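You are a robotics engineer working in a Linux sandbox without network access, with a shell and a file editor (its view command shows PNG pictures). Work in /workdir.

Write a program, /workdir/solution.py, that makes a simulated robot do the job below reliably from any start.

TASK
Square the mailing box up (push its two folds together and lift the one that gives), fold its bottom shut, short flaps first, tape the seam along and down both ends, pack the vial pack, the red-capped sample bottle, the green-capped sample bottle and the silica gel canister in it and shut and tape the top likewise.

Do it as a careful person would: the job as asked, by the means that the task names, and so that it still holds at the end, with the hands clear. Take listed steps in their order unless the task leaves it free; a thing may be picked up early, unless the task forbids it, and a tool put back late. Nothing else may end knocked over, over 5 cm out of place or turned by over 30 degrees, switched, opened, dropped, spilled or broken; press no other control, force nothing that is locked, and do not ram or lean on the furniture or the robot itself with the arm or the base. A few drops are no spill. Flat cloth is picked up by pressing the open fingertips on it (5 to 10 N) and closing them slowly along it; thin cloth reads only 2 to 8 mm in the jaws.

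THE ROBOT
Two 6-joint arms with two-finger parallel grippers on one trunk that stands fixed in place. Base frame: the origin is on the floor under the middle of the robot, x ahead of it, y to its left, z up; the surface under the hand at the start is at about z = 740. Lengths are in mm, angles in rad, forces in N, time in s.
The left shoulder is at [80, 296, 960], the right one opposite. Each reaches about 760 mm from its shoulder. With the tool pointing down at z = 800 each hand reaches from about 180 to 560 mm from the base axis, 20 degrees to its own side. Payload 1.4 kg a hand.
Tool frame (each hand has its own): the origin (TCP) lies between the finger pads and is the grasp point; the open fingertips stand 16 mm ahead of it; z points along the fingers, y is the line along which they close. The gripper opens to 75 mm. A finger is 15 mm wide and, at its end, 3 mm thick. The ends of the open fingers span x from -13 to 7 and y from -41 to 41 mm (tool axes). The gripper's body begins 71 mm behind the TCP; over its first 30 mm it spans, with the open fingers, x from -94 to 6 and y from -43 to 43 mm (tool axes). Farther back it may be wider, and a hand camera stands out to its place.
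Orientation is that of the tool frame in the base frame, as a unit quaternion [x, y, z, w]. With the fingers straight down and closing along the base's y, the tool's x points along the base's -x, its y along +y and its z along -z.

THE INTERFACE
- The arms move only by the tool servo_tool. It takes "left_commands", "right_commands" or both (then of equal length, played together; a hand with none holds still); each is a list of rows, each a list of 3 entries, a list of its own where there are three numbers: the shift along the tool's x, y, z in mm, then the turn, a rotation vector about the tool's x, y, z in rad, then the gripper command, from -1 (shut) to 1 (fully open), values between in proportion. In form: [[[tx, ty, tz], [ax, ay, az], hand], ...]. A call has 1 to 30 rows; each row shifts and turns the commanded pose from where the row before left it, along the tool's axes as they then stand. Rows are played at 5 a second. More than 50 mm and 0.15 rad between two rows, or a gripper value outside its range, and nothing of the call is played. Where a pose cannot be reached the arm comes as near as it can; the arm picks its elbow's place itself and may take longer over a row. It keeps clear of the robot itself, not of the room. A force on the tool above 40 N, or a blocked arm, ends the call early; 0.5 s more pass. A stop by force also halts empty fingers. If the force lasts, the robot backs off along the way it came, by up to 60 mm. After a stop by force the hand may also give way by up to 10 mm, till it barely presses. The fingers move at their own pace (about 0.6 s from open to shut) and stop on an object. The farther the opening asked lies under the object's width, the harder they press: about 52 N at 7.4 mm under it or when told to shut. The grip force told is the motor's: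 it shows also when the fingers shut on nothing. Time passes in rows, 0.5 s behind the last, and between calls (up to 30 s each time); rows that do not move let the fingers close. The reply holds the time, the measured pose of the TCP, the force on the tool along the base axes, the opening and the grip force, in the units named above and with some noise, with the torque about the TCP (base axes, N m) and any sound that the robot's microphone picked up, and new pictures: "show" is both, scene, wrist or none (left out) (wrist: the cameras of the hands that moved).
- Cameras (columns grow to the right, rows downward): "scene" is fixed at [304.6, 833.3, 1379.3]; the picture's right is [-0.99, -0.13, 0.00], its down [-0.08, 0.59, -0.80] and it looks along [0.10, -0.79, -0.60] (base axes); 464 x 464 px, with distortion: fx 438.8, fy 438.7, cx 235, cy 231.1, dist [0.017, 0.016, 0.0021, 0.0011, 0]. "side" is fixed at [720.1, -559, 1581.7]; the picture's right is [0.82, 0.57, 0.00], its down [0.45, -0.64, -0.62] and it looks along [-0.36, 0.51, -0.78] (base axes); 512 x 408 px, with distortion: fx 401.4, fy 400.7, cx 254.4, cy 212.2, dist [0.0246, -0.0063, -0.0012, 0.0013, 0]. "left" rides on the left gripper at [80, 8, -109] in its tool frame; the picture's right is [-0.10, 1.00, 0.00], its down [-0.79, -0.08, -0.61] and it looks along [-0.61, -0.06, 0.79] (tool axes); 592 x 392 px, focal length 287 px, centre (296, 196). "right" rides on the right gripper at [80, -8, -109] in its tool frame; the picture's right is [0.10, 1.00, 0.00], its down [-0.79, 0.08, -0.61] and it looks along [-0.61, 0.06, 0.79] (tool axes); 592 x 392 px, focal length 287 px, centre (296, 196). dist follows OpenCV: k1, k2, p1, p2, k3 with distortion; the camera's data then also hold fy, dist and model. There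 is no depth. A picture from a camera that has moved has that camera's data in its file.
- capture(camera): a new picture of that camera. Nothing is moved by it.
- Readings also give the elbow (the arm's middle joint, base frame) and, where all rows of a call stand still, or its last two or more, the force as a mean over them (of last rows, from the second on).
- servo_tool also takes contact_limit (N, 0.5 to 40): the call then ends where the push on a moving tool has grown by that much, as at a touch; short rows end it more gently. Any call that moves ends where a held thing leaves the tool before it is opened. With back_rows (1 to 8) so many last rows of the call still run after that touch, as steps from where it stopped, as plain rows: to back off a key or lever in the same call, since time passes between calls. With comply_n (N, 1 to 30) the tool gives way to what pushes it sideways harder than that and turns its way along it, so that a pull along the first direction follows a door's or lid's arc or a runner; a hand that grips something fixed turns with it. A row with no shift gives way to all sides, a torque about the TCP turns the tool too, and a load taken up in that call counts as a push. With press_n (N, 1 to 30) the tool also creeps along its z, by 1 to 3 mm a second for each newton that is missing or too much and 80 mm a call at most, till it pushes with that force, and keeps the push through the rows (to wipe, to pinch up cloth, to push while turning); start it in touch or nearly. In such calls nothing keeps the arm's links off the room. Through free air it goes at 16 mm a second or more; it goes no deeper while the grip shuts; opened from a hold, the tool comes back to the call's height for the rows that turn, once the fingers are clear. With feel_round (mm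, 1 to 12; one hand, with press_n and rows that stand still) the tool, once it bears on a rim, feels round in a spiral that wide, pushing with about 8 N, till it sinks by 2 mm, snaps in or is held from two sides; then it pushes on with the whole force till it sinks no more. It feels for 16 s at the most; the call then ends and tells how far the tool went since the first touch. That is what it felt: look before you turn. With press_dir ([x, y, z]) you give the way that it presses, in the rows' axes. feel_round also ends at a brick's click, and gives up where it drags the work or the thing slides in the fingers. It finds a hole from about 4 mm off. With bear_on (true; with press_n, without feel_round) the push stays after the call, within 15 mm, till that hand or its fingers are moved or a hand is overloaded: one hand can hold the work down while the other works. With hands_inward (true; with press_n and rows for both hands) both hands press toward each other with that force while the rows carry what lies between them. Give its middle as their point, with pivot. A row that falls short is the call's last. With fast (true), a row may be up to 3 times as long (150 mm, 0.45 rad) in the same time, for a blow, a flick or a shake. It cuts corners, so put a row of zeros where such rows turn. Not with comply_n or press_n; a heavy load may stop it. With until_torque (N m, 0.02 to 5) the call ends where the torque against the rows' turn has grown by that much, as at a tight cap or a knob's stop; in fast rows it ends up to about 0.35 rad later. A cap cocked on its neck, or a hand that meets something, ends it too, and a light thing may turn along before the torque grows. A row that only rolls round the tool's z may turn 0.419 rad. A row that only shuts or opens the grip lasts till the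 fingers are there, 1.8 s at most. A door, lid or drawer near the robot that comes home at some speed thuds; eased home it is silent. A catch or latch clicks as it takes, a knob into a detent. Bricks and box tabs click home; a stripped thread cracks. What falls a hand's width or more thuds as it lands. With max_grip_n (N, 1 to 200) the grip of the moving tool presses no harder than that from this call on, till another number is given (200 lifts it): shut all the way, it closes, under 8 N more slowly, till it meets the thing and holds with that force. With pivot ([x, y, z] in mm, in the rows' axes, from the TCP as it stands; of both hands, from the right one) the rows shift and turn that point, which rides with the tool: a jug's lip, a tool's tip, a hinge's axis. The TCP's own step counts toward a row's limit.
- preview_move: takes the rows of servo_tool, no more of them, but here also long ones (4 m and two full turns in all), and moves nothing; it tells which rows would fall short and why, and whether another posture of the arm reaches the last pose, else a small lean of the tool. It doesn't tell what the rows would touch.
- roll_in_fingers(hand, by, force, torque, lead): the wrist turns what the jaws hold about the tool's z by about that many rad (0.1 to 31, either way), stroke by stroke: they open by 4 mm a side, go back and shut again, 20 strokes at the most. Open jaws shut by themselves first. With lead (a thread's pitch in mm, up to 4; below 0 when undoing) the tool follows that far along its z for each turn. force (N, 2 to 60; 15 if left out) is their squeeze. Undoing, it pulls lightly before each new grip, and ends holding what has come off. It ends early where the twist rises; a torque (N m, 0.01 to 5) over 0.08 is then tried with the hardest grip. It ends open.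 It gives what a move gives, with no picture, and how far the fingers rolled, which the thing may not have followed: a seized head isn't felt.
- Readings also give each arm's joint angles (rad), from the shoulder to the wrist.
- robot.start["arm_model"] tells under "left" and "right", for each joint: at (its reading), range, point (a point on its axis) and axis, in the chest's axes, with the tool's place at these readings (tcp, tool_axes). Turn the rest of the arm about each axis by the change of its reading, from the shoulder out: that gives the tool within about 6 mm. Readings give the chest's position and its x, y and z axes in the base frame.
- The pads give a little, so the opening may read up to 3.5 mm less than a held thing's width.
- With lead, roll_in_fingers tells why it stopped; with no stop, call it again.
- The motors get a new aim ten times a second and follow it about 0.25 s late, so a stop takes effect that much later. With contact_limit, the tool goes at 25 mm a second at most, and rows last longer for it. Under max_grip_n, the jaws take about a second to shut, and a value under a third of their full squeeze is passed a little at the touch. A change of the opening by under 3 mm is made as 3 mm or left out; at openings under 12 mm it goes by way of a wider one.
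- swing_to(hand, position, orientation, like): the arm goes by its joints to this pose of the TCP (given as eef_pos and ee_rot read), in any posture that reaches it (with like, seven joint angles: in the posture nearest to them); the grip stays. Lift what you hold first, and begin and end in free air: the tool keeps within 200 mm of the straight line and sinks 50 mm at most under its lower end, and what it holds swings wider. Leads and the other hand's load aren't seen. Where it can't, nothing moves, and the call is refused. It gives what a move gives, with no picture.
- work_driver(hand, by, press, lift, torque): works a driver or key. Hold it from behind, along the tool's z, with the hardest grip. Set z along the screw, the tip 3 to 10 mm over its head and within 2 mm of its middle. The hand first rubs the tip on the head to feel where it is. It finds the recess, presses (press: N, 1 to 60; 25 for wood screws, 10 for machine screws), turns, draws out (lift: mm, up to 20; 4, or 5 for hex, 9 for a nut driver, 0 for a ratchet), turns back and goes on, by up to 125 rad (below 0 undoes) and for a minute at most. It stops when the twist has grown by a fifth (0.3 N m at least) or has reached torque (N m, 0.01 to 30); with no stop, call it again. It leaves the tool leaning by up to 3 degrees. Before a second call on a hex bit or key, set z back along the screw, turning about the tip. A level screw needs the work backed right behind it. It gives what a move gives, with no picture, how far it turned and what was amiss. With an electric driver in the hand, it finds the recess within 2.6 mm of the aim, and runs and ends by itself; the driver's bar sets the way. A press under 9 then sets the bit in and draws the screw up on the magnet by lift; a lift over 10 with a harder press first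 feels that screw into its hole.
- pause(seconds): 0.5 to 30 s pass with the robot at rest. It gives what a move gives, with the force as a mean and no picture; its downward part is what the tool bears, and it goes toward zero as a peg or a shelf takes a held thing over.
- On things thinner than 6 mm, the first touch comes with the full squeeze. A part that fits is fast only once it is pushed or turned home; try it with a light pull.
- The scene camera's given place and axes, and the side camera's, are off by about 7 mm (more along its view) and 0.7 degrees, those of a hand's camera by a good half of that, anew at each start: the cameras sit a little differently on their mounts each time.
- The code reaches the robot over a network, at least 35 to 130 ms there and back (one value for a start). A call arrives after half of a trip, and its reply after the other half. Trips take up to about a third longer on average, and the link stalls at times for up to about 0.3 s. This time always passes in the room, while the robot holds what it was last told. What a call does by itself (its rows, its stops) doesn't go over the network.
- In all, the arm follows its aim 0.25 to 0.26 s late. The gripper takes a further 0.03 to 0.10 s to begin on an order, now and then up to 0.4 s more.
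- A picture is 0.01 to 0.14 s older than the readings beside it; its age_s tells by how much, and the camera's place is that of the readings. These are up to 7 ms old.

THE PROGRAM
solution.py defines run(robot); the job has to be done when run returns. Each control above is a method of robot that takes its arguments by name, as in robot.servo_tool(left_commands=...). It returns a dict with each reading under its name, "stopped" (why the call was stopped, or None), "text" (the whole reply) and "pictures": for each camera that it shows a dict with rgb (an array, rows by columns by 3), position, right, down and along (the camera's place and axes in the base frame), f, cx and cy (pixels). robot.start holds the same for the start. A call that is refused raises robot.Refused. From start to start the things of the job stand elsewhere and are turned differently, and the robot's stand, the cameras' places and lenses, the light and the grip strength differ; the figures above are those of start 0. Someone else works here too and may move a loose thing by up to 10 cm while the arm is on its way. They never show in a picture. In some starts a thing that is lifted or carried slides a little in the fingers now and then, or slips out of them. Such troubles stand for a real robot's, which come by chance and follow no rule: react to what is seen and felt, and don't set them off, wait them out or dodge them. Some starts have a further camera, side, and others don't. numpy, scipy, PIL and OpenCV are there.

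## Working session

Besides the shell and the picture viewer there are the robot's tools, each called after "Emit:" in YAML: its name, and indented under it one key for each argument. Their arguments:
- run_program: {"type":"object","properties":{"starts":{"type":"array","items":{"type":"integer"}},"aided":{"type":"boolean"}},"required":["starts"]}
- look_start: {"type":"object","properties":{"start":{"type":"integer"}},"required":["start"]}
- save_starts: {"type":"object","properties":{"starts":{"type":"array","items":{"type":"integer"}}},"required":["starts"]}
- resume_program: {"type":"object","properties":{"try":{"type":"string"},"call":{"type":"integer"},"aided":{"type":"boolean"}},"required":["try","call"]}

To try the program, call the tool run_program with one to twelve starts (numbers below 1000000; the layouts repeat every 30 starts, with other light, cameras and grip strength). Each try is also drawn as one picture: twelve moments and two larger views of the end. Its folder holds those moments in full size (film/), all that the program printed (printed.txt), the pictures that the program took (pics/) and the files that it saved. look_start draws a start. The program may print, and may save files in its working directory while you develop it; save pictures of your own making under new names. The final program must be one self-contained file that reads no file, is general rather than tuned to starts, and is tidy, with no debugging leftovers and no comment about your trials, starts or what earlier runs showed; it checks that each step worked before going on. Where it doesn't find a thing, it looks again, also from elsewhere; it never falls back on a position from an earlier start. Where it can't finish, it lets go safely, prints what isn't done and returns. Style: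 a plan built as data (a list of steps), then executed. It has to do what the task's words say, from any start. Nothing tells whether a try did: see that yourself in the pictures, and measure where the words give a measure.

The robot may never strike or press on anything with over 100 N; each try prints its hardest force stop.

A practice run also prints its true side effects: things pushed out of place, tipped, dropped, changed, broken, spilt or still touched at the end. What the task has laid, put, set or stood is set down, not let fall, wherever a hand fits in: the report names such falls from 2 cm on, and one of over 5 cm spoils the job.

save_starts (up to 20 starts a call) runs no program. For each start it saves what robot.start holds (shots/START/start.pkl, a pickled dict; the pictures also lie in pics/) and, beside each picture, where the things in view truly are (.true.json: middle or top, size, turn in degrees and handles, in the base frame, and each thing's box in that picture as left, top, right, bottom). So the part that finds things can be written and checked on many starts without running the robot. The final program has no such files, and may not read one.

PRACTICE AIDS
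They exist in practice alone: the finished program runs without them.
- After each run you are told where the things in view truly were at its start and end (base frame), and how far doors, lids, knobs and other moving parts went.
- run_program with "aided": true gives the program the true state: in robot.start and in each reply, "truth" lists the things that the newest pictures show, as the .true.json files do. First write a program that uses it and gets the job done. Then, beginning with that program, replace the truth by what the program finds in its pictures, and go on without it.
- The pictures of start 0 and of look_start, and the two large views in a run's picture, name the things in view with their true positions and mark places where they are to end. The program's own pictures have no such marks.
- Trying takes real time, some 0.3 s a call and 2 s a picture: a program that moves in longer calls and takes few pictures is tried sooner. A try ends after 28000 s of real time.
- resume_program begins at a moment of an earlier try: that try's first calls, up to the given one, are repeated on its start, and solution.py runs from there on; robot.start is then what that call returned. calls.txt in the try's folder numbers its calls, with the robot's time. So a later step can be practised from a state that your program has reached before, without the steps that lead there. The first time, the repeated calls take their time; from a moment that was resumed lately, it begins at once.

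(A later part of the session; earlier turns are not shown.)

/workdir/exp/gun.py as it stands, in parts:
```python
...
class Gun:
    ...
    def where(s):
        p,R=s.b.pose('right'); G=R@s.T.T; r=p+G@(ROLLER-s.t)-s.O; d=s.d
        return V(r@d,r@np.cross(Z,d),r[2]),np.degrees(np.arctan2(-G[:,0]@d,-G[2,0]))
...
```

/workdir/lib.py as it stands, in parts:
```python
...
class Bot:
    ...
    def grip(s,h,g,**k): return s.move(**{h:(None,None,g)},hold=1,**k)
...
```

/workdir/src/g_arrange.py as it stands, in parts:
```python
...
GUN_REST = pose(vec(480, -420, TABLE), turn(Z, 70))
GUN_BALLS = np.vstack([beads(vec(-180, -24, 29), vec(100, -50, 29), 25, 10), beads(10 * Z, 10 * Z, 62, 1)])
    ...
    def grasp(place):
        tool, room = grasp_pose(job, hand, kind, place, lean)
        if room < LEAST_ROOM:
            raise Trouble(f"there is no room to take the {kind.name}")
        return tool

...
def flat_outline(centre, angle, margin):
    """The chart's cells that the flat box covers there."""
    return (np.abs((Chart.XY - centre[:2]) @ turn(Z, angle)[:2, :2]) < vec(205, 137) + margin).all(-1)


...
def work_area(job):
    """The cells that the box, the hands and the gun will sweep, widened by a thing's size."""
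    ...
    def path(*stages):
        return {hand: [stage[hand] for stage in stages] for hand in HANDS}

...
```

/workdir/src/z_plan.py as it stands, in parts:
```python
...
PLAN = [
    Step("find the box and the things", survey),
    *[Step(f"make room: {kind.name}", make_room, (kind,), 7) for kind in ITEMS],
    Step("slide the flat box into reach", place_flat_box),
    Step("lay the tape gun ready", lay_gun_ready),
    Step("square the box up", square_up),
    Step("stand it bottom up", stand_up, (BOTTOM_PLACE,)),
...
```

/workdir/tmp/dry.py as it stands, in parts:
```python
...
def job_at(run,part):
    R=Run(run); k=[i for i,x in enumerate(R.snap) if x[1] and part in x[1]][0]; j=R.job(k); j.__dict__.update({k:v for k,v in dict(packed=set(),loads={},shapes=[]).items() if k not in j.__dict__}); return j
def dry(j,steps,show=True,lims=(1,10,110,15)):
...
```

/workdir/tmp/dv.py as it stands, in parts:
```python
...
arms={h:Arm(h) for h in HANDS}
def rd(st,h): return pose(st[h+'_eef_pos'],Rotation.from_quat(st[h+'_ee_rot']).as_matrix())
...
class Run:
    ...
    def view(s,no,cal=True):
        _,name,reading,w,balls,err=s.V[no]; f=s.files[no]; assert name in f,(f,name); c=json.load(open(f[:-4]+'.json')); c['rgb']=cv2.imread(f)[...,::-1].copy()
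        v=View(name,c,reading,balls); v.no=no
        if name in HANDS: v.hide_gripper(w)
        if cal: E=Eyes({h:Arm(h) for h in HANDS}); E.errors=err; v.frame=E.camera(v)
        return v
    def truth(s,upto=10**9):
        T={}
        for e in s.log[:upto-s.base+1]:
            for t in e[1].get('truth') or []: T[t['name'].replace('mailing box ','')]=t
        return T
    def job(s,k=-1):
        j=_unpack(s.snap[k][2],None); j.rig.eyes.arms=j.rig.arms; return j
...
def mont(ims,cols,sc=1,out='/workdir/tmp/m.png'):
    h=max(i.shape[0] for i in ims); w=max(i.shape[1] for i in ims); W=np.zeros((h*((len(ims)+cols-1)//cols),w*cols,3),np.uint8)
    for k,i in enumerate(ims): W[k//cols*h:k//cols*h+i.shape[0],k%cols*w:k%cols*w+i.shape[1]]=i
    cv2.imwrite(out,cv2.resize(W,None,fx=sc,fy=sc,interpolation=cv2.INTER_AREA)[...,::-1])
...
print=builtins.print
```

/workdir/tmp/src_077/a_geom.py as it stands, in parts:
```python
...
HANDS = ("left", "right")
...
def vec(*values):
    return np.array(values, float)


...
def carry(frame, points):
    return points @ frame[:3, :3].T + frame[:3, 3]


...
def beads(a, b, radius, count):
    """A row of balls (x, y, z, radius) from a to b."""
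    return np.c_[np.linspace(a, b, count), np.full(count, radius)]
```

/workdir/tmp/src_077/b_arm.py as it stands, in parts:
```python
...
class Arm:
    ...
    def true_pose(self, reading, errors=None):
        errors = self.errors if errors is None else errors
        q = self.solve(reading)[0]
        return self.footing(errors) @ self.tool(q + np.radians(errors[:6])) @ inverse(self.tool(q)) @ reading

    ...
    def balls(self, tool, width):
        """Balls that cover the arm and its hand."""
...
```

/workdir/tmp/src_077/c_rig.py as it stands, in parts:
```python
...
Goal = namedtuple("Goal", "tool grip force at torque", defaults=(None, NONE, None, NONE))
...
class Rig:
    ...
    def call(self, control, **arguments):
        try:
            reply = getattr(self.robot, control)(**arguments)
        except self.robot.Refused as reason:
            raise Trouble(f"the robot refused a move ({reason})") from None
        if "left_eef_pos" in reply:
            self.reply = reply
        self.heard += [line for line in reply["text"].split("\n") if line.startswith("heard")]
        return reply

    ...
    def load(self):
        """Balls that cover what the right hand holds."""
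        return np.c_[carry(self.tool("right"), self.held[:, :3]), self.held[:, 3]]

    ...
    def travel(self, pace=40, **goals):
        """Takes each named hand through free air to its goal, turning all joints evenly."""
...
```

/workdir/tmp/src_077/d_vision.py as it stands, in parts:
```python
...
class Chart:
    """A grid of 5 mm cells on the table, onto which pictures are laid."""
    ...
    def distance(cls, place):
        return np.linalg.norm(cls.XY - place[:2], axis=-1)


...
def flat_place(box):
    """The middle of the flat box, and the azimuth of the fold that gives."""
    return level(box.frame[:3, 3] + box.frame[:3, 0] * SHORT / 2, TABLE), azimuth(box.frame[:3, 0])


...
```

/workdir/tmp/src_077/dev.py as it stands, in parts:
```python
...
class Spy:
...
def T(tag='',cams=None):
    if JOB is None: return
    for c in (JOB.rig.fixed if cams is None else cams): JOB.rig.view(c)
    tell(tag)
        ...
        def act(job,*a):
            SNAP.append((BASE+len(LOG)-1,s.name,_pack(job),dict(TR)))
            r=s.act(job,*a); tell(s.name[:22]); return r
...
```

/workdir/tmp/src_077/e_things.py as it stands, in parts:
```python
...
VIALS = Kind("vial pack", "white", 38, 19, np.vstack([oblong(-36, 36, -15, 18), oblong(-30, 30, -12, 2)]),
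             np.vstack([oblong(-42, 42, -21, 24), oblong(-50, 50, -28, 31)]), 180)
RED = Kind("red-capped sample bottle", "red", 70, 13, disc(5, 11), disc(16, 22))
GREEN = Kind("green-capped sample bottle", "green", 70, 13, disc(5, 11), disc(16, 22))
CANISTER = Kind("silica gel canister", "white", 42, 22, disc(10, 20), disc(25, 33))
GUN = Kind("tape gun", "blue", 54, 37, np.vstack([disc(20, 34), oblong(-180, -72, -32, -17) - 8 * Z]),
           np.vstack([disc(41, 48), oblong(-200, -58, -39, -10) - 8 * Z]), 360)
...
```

```bash
cd /workdir && cat > tmp/q1.py <<'E'
exec(open('/workdir/tmp/dv.py').read())
R=Run('78:31'); Q=Run('78:17'); U=Run('78:46'); W=Run('78:32')
print(list(Q.V)[18:26],list(U.V)[18:26],list(W.V)[18:26])
ims=[R.view(208).rgb,R.view(210).rgb]+[Q.view(n).rgb for n in list(Q.V) if 30<n<38]+[U.view(n).rgb for n in list(U.V) if 30<n<38]+[W.view(n).rgb for n in list(W.V) if 30<n<38]
mont(ims,3,0.8)
E
python3 tmp/q1.py; ./lg 78:46 30 47 l "vial"
```

```text
[40, 44, 48, 52, 56, 60, 64, 68] [42, 47, 52, 60, 61, 64, 69, 81] [40, 43, 47, 51, 64, 69, 81, 85]
30 serv L[552 296 924] F[-8 0 -2] w75 [493, 33, 742.0] -77.0 t0 bw=178 [([559, 294, 759.0], -172, 0)] 
31 serv L[551 294 836] F[7 1 2] w75 [493, 33, 742.0] -77.0 t0 bw=178 [([559, 294, 759.0], -172, 0)] 
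33 serv L[560 294 824] F[-6 1 -0] w75 [493, 33, 742.0] -77.0 t0 bw=178 [([559, 294, 759.0], -172, 0)] 
34 serv L[576 293 800] F[-9 0 1] w75 [493, 33, 742.0] -77.0 t0 bw=178 [([559, 294, 759.0], -172, 0)] 
35 serv L[561 294 767] F[9 0 0] w75 [493, 33, 742.0] -77.0 t0 bw=178 [([559, 294, 759.0], -172, 0)] stopped in row 3 (left hand): the force on the tool passed i
36 serv L[555 294 777] F[-25  1 -2] w75 [493, 33, 742.0] -77.0 t0 bw=178 [([559, 294, 759.0], -172, 0)] 
38 serv L[559 294 896] F[10 0 3] w75 [493, 33, 742.0] -77.0 t0 bw=178 [([559, 294, 759.0], -172, 0)] 
39 serv L[566 293 926] F[8 0 2] w75 [493, 33, 742.0] -77.0 t0 bw=178 [([559, 294, 759.0], -172, 0)] 
40 swin L[562 293 927] F[ 2 1 -1] w75 [493, 33, 742.0] -77.0 t0 bw=178 [([559, 294, 759.0], -172, 0)] 
41 serv L[563 293 831] F[-7 1 -1] w75 [493, 33, 742.0] -77.0 t0 bw=178 [([559, 294, 759.0], -172, 0)] 
43 serv L[565 295 828] F[-6 -1 -0] w75 [493, 33, 742.0] -77.0 t0 bw=178 [([559, 294, 759.0], -172, 0)] 
44 serv L[573 294 782] F[-25 -0 -5] w75 [493, 33, 742.0] -77.0 t0 bw=178 [([559, 294, 759.0], -172, 0)] 
45 serv L[559 295 760] F[ 7 -1 -0] w75 [493, 33, 742.0] -77.0 t0 bw=178 [([559, 294, 759.0], -172, 0)] stopped in row 3 (left hand): the force on the tool passed i
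46 serv L[561 295 776] F[-27  0 -3] w75 [493, 33, 742.0] -77.0 t0 bw=178 [([559, 294, 759.0], -172, 0)] 
```

View /workdir/tmp/m.png

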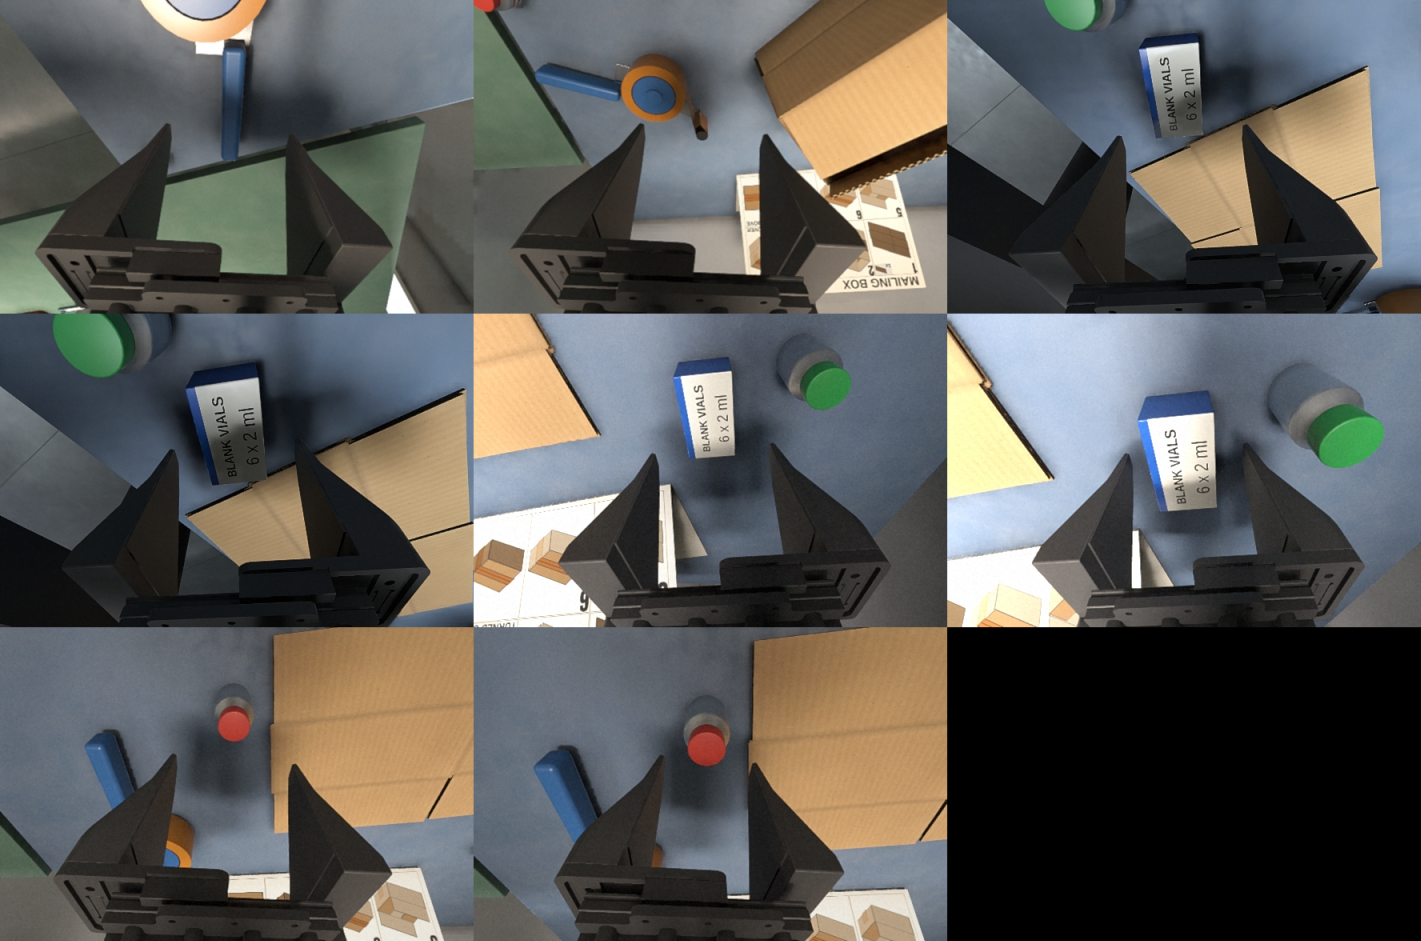

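```bash
cd /workdir && cat > tmp/q1.py <<'E'
exec(open('/workdir/tmp/dv.py').read())
U=Run('78:46'); T=U.truth(40)
for k,t in T.items(): print(k,{a:b for a,b in t.items() if a in('centre','size','yaw','tilt','top')})
j=U.job(1)
for i in (33,34,35,44): print(j.rig.arms['left'].true_pose(rd(U.log[i][1],'left')).round(2)[:3].tolist())
E
python3 tmp/q1.py; ls runs/078_start46/ runs/078_start46/film | head -40
```

```text
mailing box {'centre': [493.0, 33.0, 742.0], 'size': [240.0, 101.0, 4.0], 'yaw': -77.0, 'tilt': 0}
vial pack {'centre': [559.0, 294.0, 759.0], 'size': [80.0, 45.0, 38.0], 'yaw': -172.0, 'tilt': 0}
inside {'top': [450.0, 24.0, 828.0], 'size': [228.0, 158.0], 'yaw': -77.0}
red-capped sample bottle {'centre': [336.0, -287.0, 775.0], 'size': [38.0, 38.0, 70.0], 'yaw': -86.0, 'tilt': 0}
green-capped sample bottle {'centre': [517.0, 371.0, 775.0], 'size': [38.0, 38.0, 70.0], 'yaw': 166.0, 'tilt': 0}
silica gel canister {'centre': [383.0, 214.0, 761.0], 'size': [44.0, 44.0, 42.0], 'yaw': 37.0, 'tilt': 0}
front bottom flap {'centre': [402.0, 13.0, 742.0]}
left bottom flap {'centre': [398.0, 48.0, 749.0]}
back bottom flap {'centre': [439.0, -153.0, 752.0]}
right bottom flap {'centre': [450.0, -186.0, 745.0]}
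left wall {'centre': [486.0, 68.0, 749.0]}
back wall {'centre': [530.0, -133.0, 752.0]}
right wall {'centre': [538.0, -167.0, 745.0]}
left top flap {'centre': [574.0, 87.0, 749.0]}
front top flap {'centre': [585.0, 54.0, 742.0]}
back top flap {'centre': [622.0, -112.0, 752.0]}
right top flap {'centre': [626.0, -147.0, 745.0]}
blue tape gun {'centre': [583.0, -374.0, 769.0], 'size': [307.0, 125.0, 58.0], 'yaw': -4.0, 'tilt': 0}
packing leaflet {'centre': [821.0, 72.0, 873.0], 'size': [420.0, 193.0, 265.0], 'yaw': -74.0, 'tilt': 0}
[[-0.99, -0.13, 0.1, 558.16], [-0.13, 0.99, 0.0, 293.86], [-0.1, -0.01, -1.0, 839.7]]
[[-0.99, -0.12, 0.11, 574.7], [-0.13, 0.99, 0.0, 293.42], [-0.11, -0.01, -0.99, 816.13]]
[[-0.99, -0.13, 0.04, 560.12], [-0.13, 0.99, -0.0, 293.71], [-0.04, -0.01, -1.0, 782.92]]
[[-0.99, -0.14, 0.08, 571.35], [-0.14, 0.99, -0.0, 294.48], [-0.08, -0.01, -1.0, 798.26]]
runs/078_start46/:
calls.txt
dev.txt
film
film.png
log.pkl
pics
printed.txt
solution.py

runs/078_start46/film:
00_0s.png
01_26s.png
02_68s.png
03_109s.png
04_139s.png
05_176s.png
06_222s.png
07_277s.png
08_353s.png
09_490s.png
10_606s.png
11_720s.png
```

```bash
cd /workdir && cat > tmp/q1.py <<'E'
exec(open('/workdir/tmp/dv.py').read())
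import collections
have={}
for d in sorted(glob.glob('/workdir/runs/*_start*')):
    n=int(d.split('/')[-1][:3]); s=int(d.split('start')[-1])
    if n<55 or not os.path.exists(d+'/log.pkl'): continue
    try:
        L=pickle.load(open(d+'/log.pkl','rb'))
        if L['base']==0 and len(L['snap'])>1 and L['snap'][1][2]['v'].get('table') is not None: have[s%30]=f'{n}:{s}'
    except Exception as e: pass
print(sorted(have.items()))
E
python3 tmp/q1.py; ls shots | tr '\n' ' '
```

```text
[(0, '77:0'), (1, '78:31'), (2, '78:32'), (3, '77:3'), (4, '78:34'), (5, '78:35'), (6, '78:36'), (7, '76:7'), (8, '78:38'), (9, '77:9'), (10, '78:40'), (11, '78:41'), (12, '78:42'), (13, '76:13'), (14, '77:14'), (15, '78:45'), (16, '78:46'), (17, '78:17'), (22, '76:22'), (25, '77:25')]
0 1 10 11 12 13 14 15 16 17 18 19 2 20 21 22 23 24 25 26 27 28 29 3 4 5 6 7 8 9 # NOTES (dev)
```

```bash
cd /workdir
cat > tmp/chart.py <<'E'
def chartim(j,sc=2.4):
    im=np.zeros(Chart.XY.shape[:2]+(3,),np.uint8); im[j.table]=(90,110,160); wa=work_area(j); im[wa]=im[wa]*0.6+np.array([70,0,0])*0.8
    c,a=flat_place(j.box); im[flat_outline(c,a,0)]=(200,160,100)
    for h in HANDS:
        d=Chart.distance(j.rig.arms[h].base); im[(np.abs(d-470)<3)|(np.abs(d-205)<3)]=(0,200,200)
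    col={VIALS.name:(255,255,255),RED.name:(255,0,0),GREEN.name:(0,255,0),CANISTER.name:(200,200,200),GUN.name:(0,0,255)}
    shapes = {VIALS.name: beads(vec(-20, 0, 16), vec(20, 0, 16), 24, 3), GUN.name: GUN_BALLS}
    for n,p in j.things.items():
        for b in shapes.get(n,beads(Z,Z,20,1)): im[Chart.distance(carry(p,b[:3]))<b[3]]=col[n]
    for b in GUN_BALLS: d=Chart.distance(carry(GUN_REST,b[:3])); im[np.abs(d-b[3])<2.5]=(255,128,0)
    return cv2.resize(im[::-1,::-1][15:170],None,fx=sc,fy=sc,interpolation=cv2.INTER_NEAREST)
E
cat > tmp/q1.py <<'E'
exec(open('/workdir/tmp/dv.py').read()); exec(open('/workdir/tmp/chart.py').read())
L=[(1, '78:31'), (2, '78:32'), (8, '78:38'), (11, '78:41'),  (15, '78:45'), (16, '78:46'),(13,'76:13'),(7,'76:7')]
ims=[]
for l,r in L:
    im=chartim(Run(r).job(1)).copy(); cv2.putText(im,r,(5,20),0,.7,(255,255,0),2); ims.append(im)
mont(ims,2,0.9)
E
python3 tmp/q1.py
```

```text
(no output)
```

View /workdir/tmp/m.png

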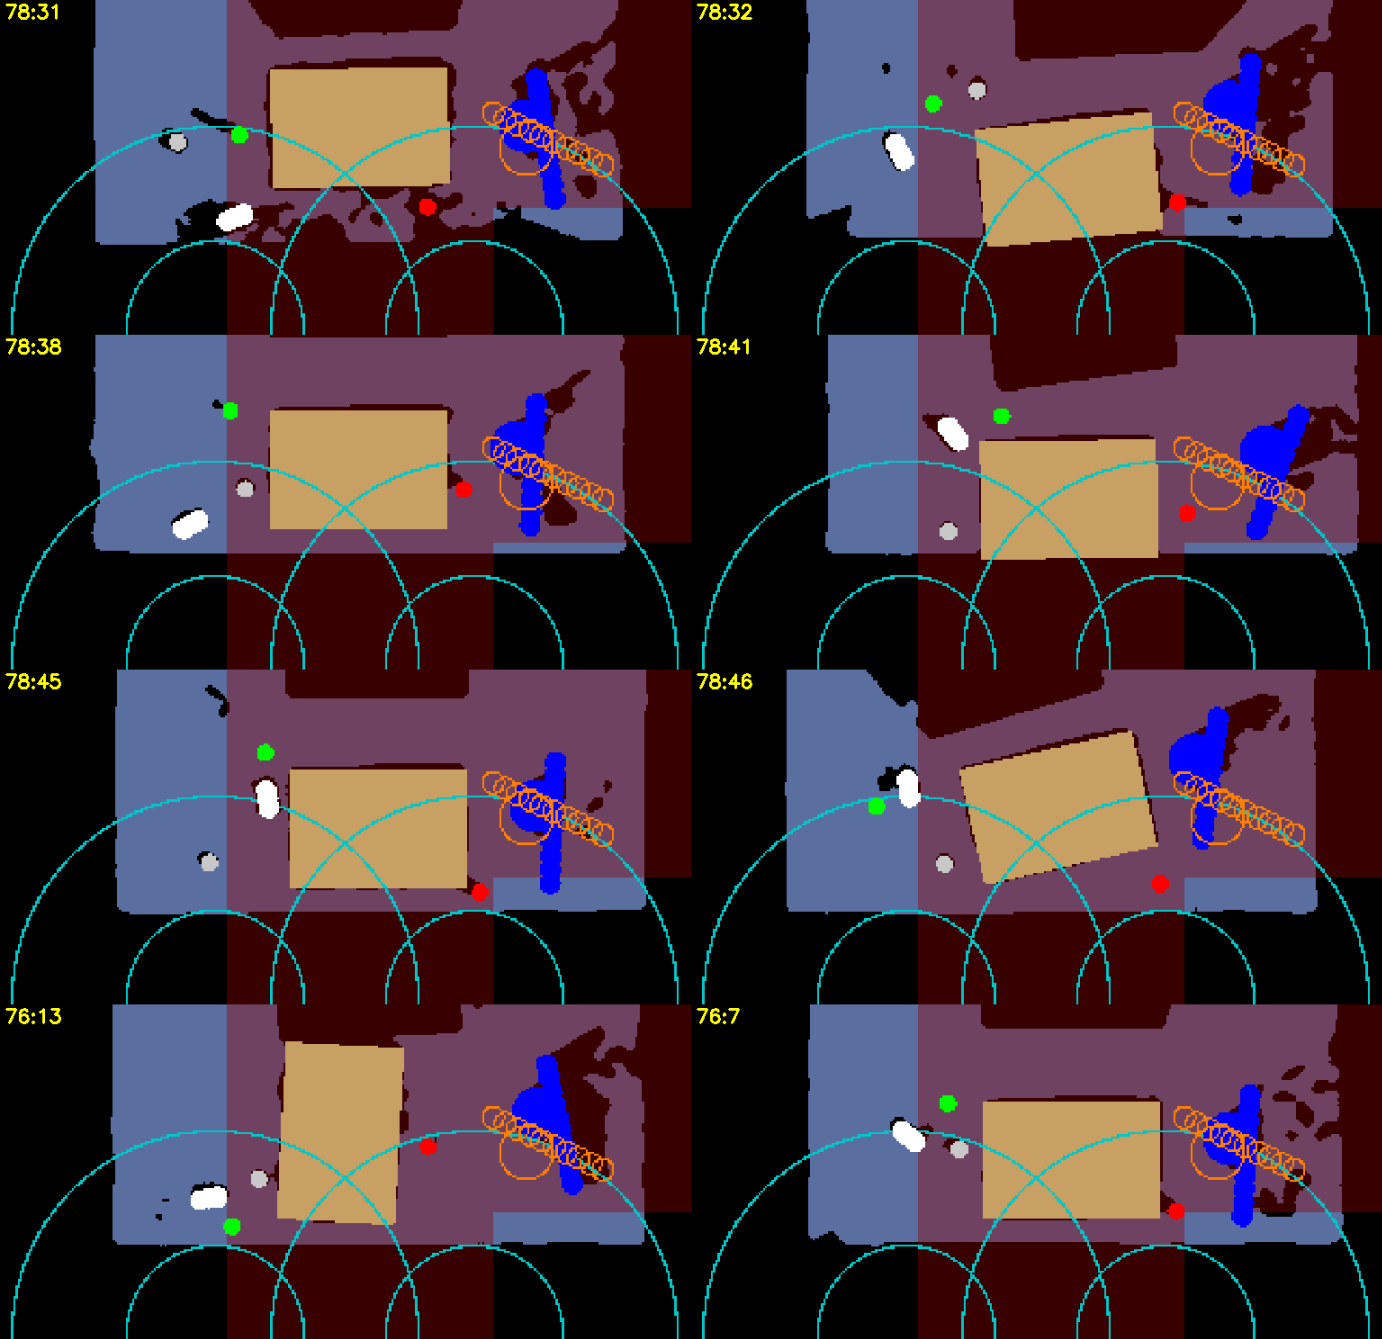

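```bash
cd /workdir && cat tmp/dry.py; cat src/i_flaps.py
```

```text
exec(open('/workdir/tmp/dv.py').read())
REP=[]; WAY=[]; STEP=None
def setp(rig,h,T):
    O=rig.arms[h].order(T); rig.reply[h+'_eef_pos']=O[:3,3]; rig.reply[h+'_ee_rot']=Rotation.from_matrix(O[:3,:3]).as_quat()
def shelf(B):
    d=np.maximum(np.abs(B[:,:3]-vec(20,0,820))-vec(140,440,20),0); return (np.linalg.norm(d,axis=1)-B[:,3]).min()
def note(rig,cmd,ln,f=1):
    A=dict(rig.aim); A.update(cmd)
    B={h:arms[h].balls(A[h],(rig.grip[h]+1)*37.5) for h in HANDS}
    if f==1: WAY.append((ln,A))
    for h,o in cmd.items():
        sl=arms[h].slack(o); col=(np.hypot(*(B[h][-34:,:2]-arms[h].base[:2]).T)-B[h][-34:,3]).min()
        REP.append((ln,h,sl.min(),int(sl.argmin()),clearance(B['left'],B['right']),col,shelf(B[h][13:])))
def line():
    f=sys._getframe(2); x=''
    while f.f_code.co_name in('settle','move','roll_to','overlook','travel','mv','tv','<lambda>','roll_along'):
        if f.f_code.co_name=='roll_to': x=f"({f.f_locals['point'][0]:.0f},{f.f_locals['point'][2]:.0f},{f.f_locals['lean']:.0f})"
        f=f.f_back
    return f"{f.f_code.co_name[:12]}{x or ':'+str(f.f_lineno)}"
def mv(rig,pace=25,swing=7,hold=0,options=None,**goals):
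    P={h:[g] if isinstance(g,Goal) else g for h,g in goals.items()}; ln=line()
    for i in range(max(map(len,P.values()))):
        G={h:p[min(i,len(p)-1)] for h,p in P.items()}; O={h:rig.order(h,g) for h,g in G.items()}
        for h,g in G.items():
            if g.grip is not None: rig.grip[h]=g.grip
            setp(rig,h,g.tool)
        for f in(.5,1): note(rig,{h:blend(rig.aim[h],O[h],f) for h in G},ln,0)
        rig.aim.update({h:arms[h].reachable(o) for h,o in O.items()}); WAY.append((ln,dict(rig.aim)))
def tv(rig,pace=40,**goals):
    ln=line(); Q={h:(arms[h].solve(rig.aim[h])[0],arms[h].solve(arms[h].reachable(rig.order(h,g)))[0]) for h,g in goals.items()}
    for f in np.linspace(0,1,5)[1:]: note(rig,{h:arms[h].tool(Q[h][0]+(Q[h][1]-Q[h][0])*f) for h in goals},ln)
    for h,g in goals.items(): rig.aim[h]=arms[h].tool(Q[h][1]); setp(rig,h,g.tool); rig.grip[h]=rig.grip[h] if g.grip is None else g.grip
def pl(rig,paths,*a,**k):
    for h,p in paths.items(): setp(rig,h,rig.arms[h].true_pose(p[-1][0])); rig.aim[h]=p[-1][0]
Rig.move=mv; Rig.travel=tv; Rig.settle=lambda s,**g:mv(s,**g); Rig.play=pl; Rig.pause=lambda s,t:0; Rig.view=lambda s,n:None; Rig.width=lambda s,h:3
Rig.set_grip=lambda s,h,g,**k:s.grip.__setitem__(h,g)
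look=lambda *a,**k:[]; inspect=look; find=lambda job,kind,*a:job.things[kind.name]; check_hold=measure_gun=line_up=tell=gtell=itell=lambda *a,**k:0; rips=lambda *a:2
spot=lambda kind,v,near,r=0:pose(near); stands_up=lambda *a:False
def round_edge(job,at,normal,lean,push):
    ahead=cross(Y,normal)
    for c in ((8,16) if normal[2]==0 else (20,35)): roll_to(job,at+c*ahead-(c>30)*18*Z,lean,TAPE_DRAG*ahead-push*normal)
    return vec(-111,0,12) if normal[2]==0 else vec(136,0,-12)
def job_at(run,part):
    R=Run(run); k=[i for i,x in enumerate(R.snap) if x[1] and part in x[1]][0]; j=R.job(k); j.__dict__.update({k:v for k,v in dict(packed=set(),loads={},shapes=[]).items() if k not in j.__dict__}); return j
def dry(j,steps,show=True,lims=(1,10,110,15)):
    out={}
    for st in steps:
        REP.clear()
        try: st.act(j,*st.arguments)
        except Trouble as e: print('  TROUBLE',e)
        bad={}
        for ln,h,sl,k,cl,col,sf in REP:
            for key,val,lim in ((f'{ln}{h[0]} j{k+1}',sl,lims[0]),(f'{ln} arms',cl,lims[1]),(f'{ln}{h[0]} col',col,lims[2]),(f'{ln}{h[0]} shelf',sf,lims[3])):
                if val<lim: bad[key]=min(bad.get(key,999),round(val))
        if show: print(st.name,bad)
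        out[st.name]=bad
    return out
if __name__=='__main__':
    j=job_at(sys.argv[1],sys.argv[2]); dry(j,PLAN[[sys.argv[2] in s.name for s in PLAN].index(True):])
# ---------------------------------------------------------------- folding the flaps

CREASING_PLACE = (vec(437, -152, TABLE), 114)
TAPING_PLACES = {"bottom": (vec(430, -105, TABLE), 130), "top": (vec(420, -140, TABLE), 122)}
FAR, NEAR = 0, 2
CREASE = 152


def with_flaps(box, angles):
    """The box with some of its upper flaps at new angles."""
    flaps = box.flaps.copy()
    flaps[1, list(angles)] = list(angles.values())
    return replace(box, flaps=flaps)


def stands_up(views, box, side):
    """Whether the pictures show card, outside the box's outline, where that upper flap would be if it were not folded."""
    outlines = [cv2.dilate(view.silhouette(box.corners())[0], np.ones((7, 7))).astype(np.float32) for view in views]

    def evidence(angle):
        corners, total = with_flaps(box, {side: angle}).corners()[8 + side], 0
        points = np.linspace(np.linspace(corners[0], corners[1], 8), np.linspace(corners[4], corners[5], 8), 14).reshape(-1, 3)
        for view, outline in zip(views, outlines):
            pixels = view.project(points)
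            total += ((2 * view.sample(view.tan, pixels) - 1) * view.sees(points) * (1 - view.sample(outline, pixels))).sum()
        return total

    return max(map(evidence, (0, 15, 30, 45))) > 12


def fold_short_flaps(job):
    """Both hands fold a short flap each, keeping pace so that the box stays put, and crease it far down into the box."""
    rig = job.rig
    if norm(level(job.box.middle - BOTTOM_PLACE)) > 40 or abs(azimuth(job.box.frame[:3, 0]) - FOLDING_ANGLE) > 9:
        carry_box(job, FAR, BOTTOM_PLACE, FOLDING_ANGLE)
        let_flap_go(job, FAR, job.box.flaps[1, FAR])

    def way(hand, angle):
        return Z * cos(angle) - SIDE[hand] * X * sin(angle)

    def at(hand, angle, force=0.0, gap=0.0, out=0.0):
        inward, face = -SIDE[hand] * X, way(hand, angle - 90)
        lean, radius = np.interp(angle, (0, 45, 90, 135, 170), (12, 24, 38, 28, 4)), np.interp(angle, (70, 135), (67, 60))
        twist = np.interp(angle, (0, 45, 90, 135), (10, 5, -10, -5)) * (hand == "right")
        gap += 2 + (FLAP - radius) * np.tan(np.radians(max(0, 43 - lean - angle)))
        return on_box(job, -LONG / 2 * inward - 4 * Z + (radius + out) * way(hand, angle) + gap * face,
                      turn(face, twist) @ axes(inward * sin(lean) - Z * cos(lean), -inward),
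                      vec(np.interp(angle + lean, (80, 100), (-13, 7)), 0, 16), 0.2, -force * face)

    def folded(hand):
        return min(range(-10, 171, 2), key=lambda angle: norm(at(hand, angle).tool[:3, 3] - rig.point(hand)))

    def slipped(hand, angle):
        """How far the fingertip has slid toward the flap's hinge."""
        return (at(hand, angle).tool[:3, 3] - rig.point(hand)) @ job.box.frame[:3, :3] @ way(hand, angle)

    rig.travel(**{hand: at(hand, 0, 0, 35, 25) for hand in HANDS})
    rig.move(pace=12, **{hand: at(hand, 0, 0, 12) for hand in HANDS})
    aim, angles, forces, outs = 0, dict.fromkeys(HANDS, 0), dict.fromkeys(HANDS, 2.0), dict.fromkeys(HANDS, 0.0)
    for _ in range(26):
        rig.move(pace=8, hold=1, **{hand: at(hand, aim, forces[hand], out=outs[hand]) for hand in HANDS})
        for hand in HANDS:
            angles[hand] = folded(hand)
            forces[hand] = np.clip(forces[hand] + 0.18 * (aim - angles[hand]), 1, 14)
            outs[hand] = np.clip(outs[hand] + 0.6 * slipped(hand, angles[hand]), -8, 16)
        if min(angles.values()) > 84 or max(slipped(hand, angles[hand]) for hand in HANDS) > 32:
            break
        aim = min(angles.values()) + 13
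    tell(f"n{_} {angles}")
    if min(angles.values()) > 84:
        rig.move(pace=10, hold=2, **{hand: [at(hand, angle, 4) for angle in np.linspace(105, CREASE, 5)] for hand in HANDS})
        rig.pause(10)
        angles = {hand: folded(hand) for hand in HANDS}
    tell(f"reached {angles}")
    rig.move(pace=12, **{hand: [at(hand, angle, 0, 3) for angle in np.linspace(angles[hand], min(75, angles[hand]), 6)]
                         + [at(hand, min(50, angles[hand] - 20), 0, 10, 30)] for hand in HANDS})
    overlook(job, *HANDS)
    job.box = with_flaps(job.box, {1: 92, 3: 92})
    views = inspect(job, looseness(20, 8, 5, upper=(8, 0, 8, 0)))
    if min(angles.values()) < CREASE - 12 or any(stands_up(views, job.box, side) for side in (1, 3)):
        raise Trouble("a short flap did not go all the way down")


def flap_pinch(job, side, angle, back=0.0, press=0.0, up=0.0, grip=None):
    """The left hand's hold on the end of a long flap that stands at that angle."""
    inward = Y if side == FAR else -Y
    roll, lead = (turn(cross(Z, inward), a) for a in (angle, angle + 5 * (press > 0)))
    point = -SHORT / 2 * inward + roll @ vec(109, 0, 52) + up * Z
    return on_box(job, point, lead @ axes(-X * cos(19) - Z * sin(19), -Z), back * Z, grip, -press * Z)


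def pinch_long_flap(job, side):
    rig, angle = job.rig, job.box.flaps[1, side]
    rig.travel(left=flap_pinch(job, side, angle, 65, up=45, grip=0.0))
    rig.move(left=flap_pinch(job, side, angle, 55))
    rig.settle(left=flap_pinch(job, side, angle))
    pinch_card(job)


def let_flap_go(job, side, angle):
    job.rig.set_grip("left", -0.4)
    job.rig.move(pace=12, left=[flap_pinch(job, side, angle, 60), flap_pinch(job, side, angle, 65, up=60)])
    overlook(job, "left")
    job.box = with_flaps(job.box, {side: angle})
    look(job, looseness(15, 6, 5, upper=(12, 0, 12, 0)))


def carry_box(job, side, place, angle):
    """Pinches a long flap and carries the box by it to a new place, just clear of the table. The hand keeps its hold."""
    pinch_long_flap(job, side)
    start, first, path = job.box.middle, azimuth(job.box.frame[:3, 0]), []
    for part, up in ((0, 4), (0.25, 4), (0.5, 4), (0.75, 4), (1, 4), (1, 0)):
        job.box = upright_box(start + (place - start) * part, first + (angle - first) * part, job.box.flaps)
        path.append(flap_pinch(job, side, job.box.flaps[1, side], up=up))
    job.rig.move(pace=12, swing=3.5, hold=2, left=path)
    look(job, looseness(15, 8, 5, upper=(6, 0, 6, 0)), ("right",))


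def fold_long_flap(job, side, place, angle):
    """Takes the box to where the hand has room, rolls a long flap down over the short ones and creases it. It springs back half way."""
    rig = job.rig
    carry_box(job, side, place, angle)
    first = job.box.flaps[1, side]
    job.shapes += [with_flaps(job.box, {side: a}) for a in (first, 23, 46)]
    rig.move(pace=8, swing=4.5, hold=1, left=[flap_pinch(job, side, a, press=7) for a in np.linspace(first, 78, 6)])
    rig.pause(10)
    tell("rolled")
    rig.move(pace=10, hold=1, left=[flap_pinch(job, side, 60, press=3), flap_pinch(job, side, 46, press=1)])
    let_flap_go(job, side, 46)
    if job.box.flaps[1, side] < 33:
        raise Trouble("a long flap has not folded")
```

```bash
cd /workdir && cat > tmp/q2.py <<'E'
__name__='x'
exec(open('/workdir/tmp/dry.py').read())
j=job_at('77:3','square the box')
H=np.full(Chart.XY.shape[:2],1200.); WHO=np.zeros(H.shape,int); names=['-']
_note=note; cur=[0]
def note(rig,cmd,ln,f=1):
    A=dict(rig.aim); A.update(cmd)
    B=np.vstack([arms[h].balls(A[h],(rig.grip[h]+1)*37.5) for h in HANDS]+[np.c_[carry(A['right'],rig.held[:,:3]),rig.held[:,3]]])
    for b in B[B[:,2]-B[:,3]<850]:
        d=Chart.distance(b); z=np.where(d<b[3],b[2]-np.sqrt(np.maximum(b[3]**2-d**2,0)),1200); m=z<H; H[m]=z[m]; WHO[m]=cur[0]
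hover=lambda job,hand,kind,grasp:(job.rig.travel(**{hand:Goal(grasp(job.things[kind.name]))}),grasp(job.things[kind.name]))[1]
for k,st in enumerate(PLAN):
    if k<7 or 'pack' in st.name or 'back' in st.name: continue
    cur[0]=k
    try: st.act(j,*st.arguments)
    except Exception as e: print(st.name,repr(e))
for k,st in enumerate(PLAN): print(k,st.name,end='; ')
print()
print('    ',' '.join(f'{y:4d}' for y in range(400,-661,-40)))
for x in range(640,219,-20):
    o=''
    for y in range(400,-661,-40):
        i,k=x//5,(y+800)//5; h=H[i-2:i+3,k-4:k+5]; a=np.unravel_index(h.argmin(),h.shape); w=WHO[i-2:i+3,k-4:k+5][a]
        o+=f" {h.min()-740:3.0f}{chr(97+w)}" if h.min()<835 else '    .'
    print(f'{x:4d}'+o)
E
python3 tmp/q2.py
```

```text
0 find the box and the things; 1 make room: vial pack; 2 make room: red-capped sample bottle; 3 make room: green-capped sample bottle; 4 make room: silica gel canister; 5 slide the flat box into reach; 6 lay the tape gun ready; 7 square the box up; 8 stand it bottom up; 9 bottom: fold the short flaps; 10 bottom: fold the far long flap; 11 bottom: fold the near long flap; 12 bottom: tape the seam; 13 tip it onto its side; 14 stand it on its bottom; 15 pack the vial pack; 16 pack the red-capped sample bottle; 17 pack the green-capped sample bottle; 18 pack the silica gel canister; 19 top: fold the short flaps; 20 top: fold the far long flap; 21 top: fold the near long flap; 22 top: tape the seam; 23 put the tape gun back; 
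      400  360  320  280  240  200  160  120   80   40    0  -40  -80 -120 -160 -200 -240 -280 -320 -360 -400 -440 -480 -520 -560 -600 -640
 640    .    .    .    .    .    .    .    .    .    .    .    .    .    .    .    .    .    .  64w  56w  58w    .    .    .    .    .    .
 620    .    .    .    .    .    .    .    .    .    .    .    .    .    .    .    .    .  72w  50w  45w  47w  79w    .    .    .    .    .
 600    .    .    .    .    .    .    .    .    .    .    .    .    .    .    .    .    .  54w  43m  42m  44w  73w    .    .    .    .    .
 580    .    .    .    .    .    .    .    .    .    .    .    .    .    .    .    .  78w  44w   8w   8w  36m  73w    .    .    .    .    .
 560    .    .    .    .    .    .    .    .    .    .    .    .    .    .    .    .  72w  42w   5w   5w   7w  43m    .    .    .    .    .
 540    .    .    .    .    .    .    .    .    .    .    .    .    .    .    .  90h  72w  32w   6m   4w -22w -22w  26w    .    .    .    .
 520    .    .  52h  28h  24h  30h  71h  90w  92w    .    .    .    .  94h  72h  66h  38w  31w  33w -24m -42w -42w -23w   5w   6m  58w    .
 500    .    .  45h  20h  16h  20h  30h  51w  63w    .    .    .    .  65h  54h  46h  37w  32w  37w -36m -50w -50w -35w -11w  -2w  44m  63w
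 480    .    .  46h  20h  16h  14h  16h  46w  54w  80w    .  71t  41t  41t  34h  23h  21h  18h  32h -38m -52w -52w -37w -30w -21w  12w  55w
 460    .    .  48h  21h  16h   1h   1h  23h  47w  62w  83h  63t  39t  24h  11h   5h   2h  -1h  20h -37m -51w -51w -36w -30w -21w   4w  22w
 440    .    .  50h  22h  16h  -9h -12h   1h  32w  30w  47w  65t  42h  14h   1h  -4h  -8h -12h  23h -29m -46w -46w -28w -24w -17w   1w  15w
 420    .    .  52h  23h  19h  -9h -17h  -7h  21h  25w  25w  29u  32h  13h   1h  -4h  -8h -12h  34h   2m -30m -30m   7m   3w  11m   3w  21w
 400    .    .  65n  27h  23h   1h -15h  -7h  18h  25w  25w  29u  42t  26h  71w  66n  56n  55n  59n    .    .    .    .  20m  34w  49w    .
 380    .    .  63n  60n  62n  51h  53u  25h  28h  34v  32u  31u  41w  55t  71w  65n  56n  55n  59n    .    .    .    .    .  63w  63w    .
 360    .    .  65n  62n  63n  73h  56u  45t  33u  20u  27u  38u  41w  72w  80w  70n  62n  62n  67n    .    .    .    .    .    .    .    .
 340    .    .    .  75h  64h  69h  59v  55v  26u  17u  21u  45u  47w  59w    .    .    .    .    .    .    .    .    .    .    .    .    .
 320    .    .    .  77h  65h  69v  59v  55v  27u  17u  20u  41u  40w  59w    .    .    .    .    .    .    .    .    .    .    .    .    .
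 300    .    .    .    .  94v  59v  56v  59v  41v  23u  23u  32u  43w    .    .    .    .    .    .    .    .    .    .    .    .    .    .
 280    .    .    .    .  88v  56v  53v  56v  48u  32u  27u  32u  86v    .    .    .    .    .    .    .    .    .    .    .    .    .    .
 260    .    .    .    .  88v  56v  53v  56v  50u  51u  35u  40u  88v    .    .    .    .    .    .    .    .    .    .    .    .    .    .
 240    .    .    .    .  94v  59v  55u  53u  55u  56u  94v    .    .    .    .    .    .    .    .    .    .    .    .    .    .    .    .
 220    .    .    .    .    .  70v  55u  53u  56u  73u  87v    .    .    .    .    .    .    .    .    .    .    .    .    .    .    .    .
```

```bash
cd /workdir && cat > tmp/q2.py <<'E'
exec(open('/workdir/tmp/dv.py').read())
H=np.full(Chart.XY.shape[:2],1200.); WHO=np.zeros(H.shape,int)
for run in ('77:3','77:9','78:35'):
    R=Run(run); j=R.job(1); marks=[(s[0],s[1]) for s in R.snap]; N=[s.name for s in PLAN]
    for i,(n,r,aim) in enumerate(R.log):
        if 'left_eef_pos' not in r: continue
        st=[m[1] for m in marks if m[0]<i]
        if not st or st[-1] is None: continue
        k=N.index(st[-1])
        if k<7 or 'pack' in st[-1]: continue
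        B=np.vstack([arms[h].balls(j.rig.arms[h].true_pose(rd(r,h)),r[h+'_width']) for h in HANDS])
        for b in B[B[:,2]-B[:,3]<850]:
            d=Chart.distance(b); z=np.where(d<b[3],b[2]-np.sqrt(np.maximum(b[3]**2-d**2,0)),1200); m=z<H; H[m]=z[m]; WHO[m]=k
ys=list(range(360,219,-20))+list(range(-260,-661,-30))
print('    ',' '.join(f'{y:4d}' for y in ys))
for x in range(560,279,-20):
    o=''
    for y in ys:
        i,k=x//5,(y+800)//5; h=H[i-2:i+3,k-2:k+3]; a=np.unravel_index(h.argmin(),h.shape); w=WHO[i-2:i+3,k-2:k+3][a]
        o+=f" {h.min()-740:3.0f}{chr(97+w)}" if h.min()<835 else '    .'
    print(f'{x:4d}'+o)
E
python3 tmp/q2.py
```

```text
      360  340  320  300  280  260  240  220 -260 -290 -320 -350 -380 -410 -440 -470 -500 -530 -560 -590 -620 -650
 560    .    .    .    .    .    .    .    .    .    .    .    .    .    .    .    .    .    .    .    .    .    .
 540    .    .    .  94h  51h  37h  35h  36h  86h  84h    .    .    .    .    .    .    .    .    .    .    .    .
 520    .    .    .  79h  36h  28h  28h  29h  66h  63h  69h    .  95w    .    .    .    .   5w   6w  33w  94w    .
 500    .    .    .  79h  36h  28h  28h  28h  41h  39h  55h    .  94w  90w    .    .  11w   4w   6w  31w  61w  91w
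 480    .    .    .  79h  36h  28h  28h  22h  21h  19h  46h    .  91w  86w    .    .  11w   4w   9w  33w  61w  90w
 460    .    .    .  79h  36h  28h  28h  24h   2h   1h  79h    .  91w  87w    .    .   5w   4w  15w  41w  64w  94w
 440    .    .    .  79h  36h  28h  27h  29h  -8h  -8h  67n    .    .    .    .    .   5w   4w  16w  45w  76w    .
 420    .    .    .  82h  40h  29h  29h  31h  -8h  -8h  58n    .    .    .    .    .   8m   7w  21w  48w  78w    .
 400    .    .    .    .  91h  45h  43h  47h  53n  51n  58n    .    .    .    .    .    .  43w  49w  61w  84w    .
 380    .    .    .  66n  60n  56n  56n  59n  64n  62n  71n    .    .    .    .    .    .    .    .    .    .    .
 360    .    .    .  62n  57n  54n  54n  57n    .    .    .    .    .    .    .    .    .    .    .    .    .    .
 340    .    .    .  64n  59n  55n  55n  60n    .    .    .    .    .    .    .    .    .    .    .    .    .    .
 320    .    .    .    .  70n  64n  64n  76h    .    .    .    .    .    .    .    .    .    .    .    .    .    .
 300    .    .    .    .    .    .    .    .    .    .    .    .    .    .    .    .    .    .    .    .    .    .
 280    .    .    .    .    .    .    .    .    .    .    .    .    .    .    .    .    .    .    .    .    .    .
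```

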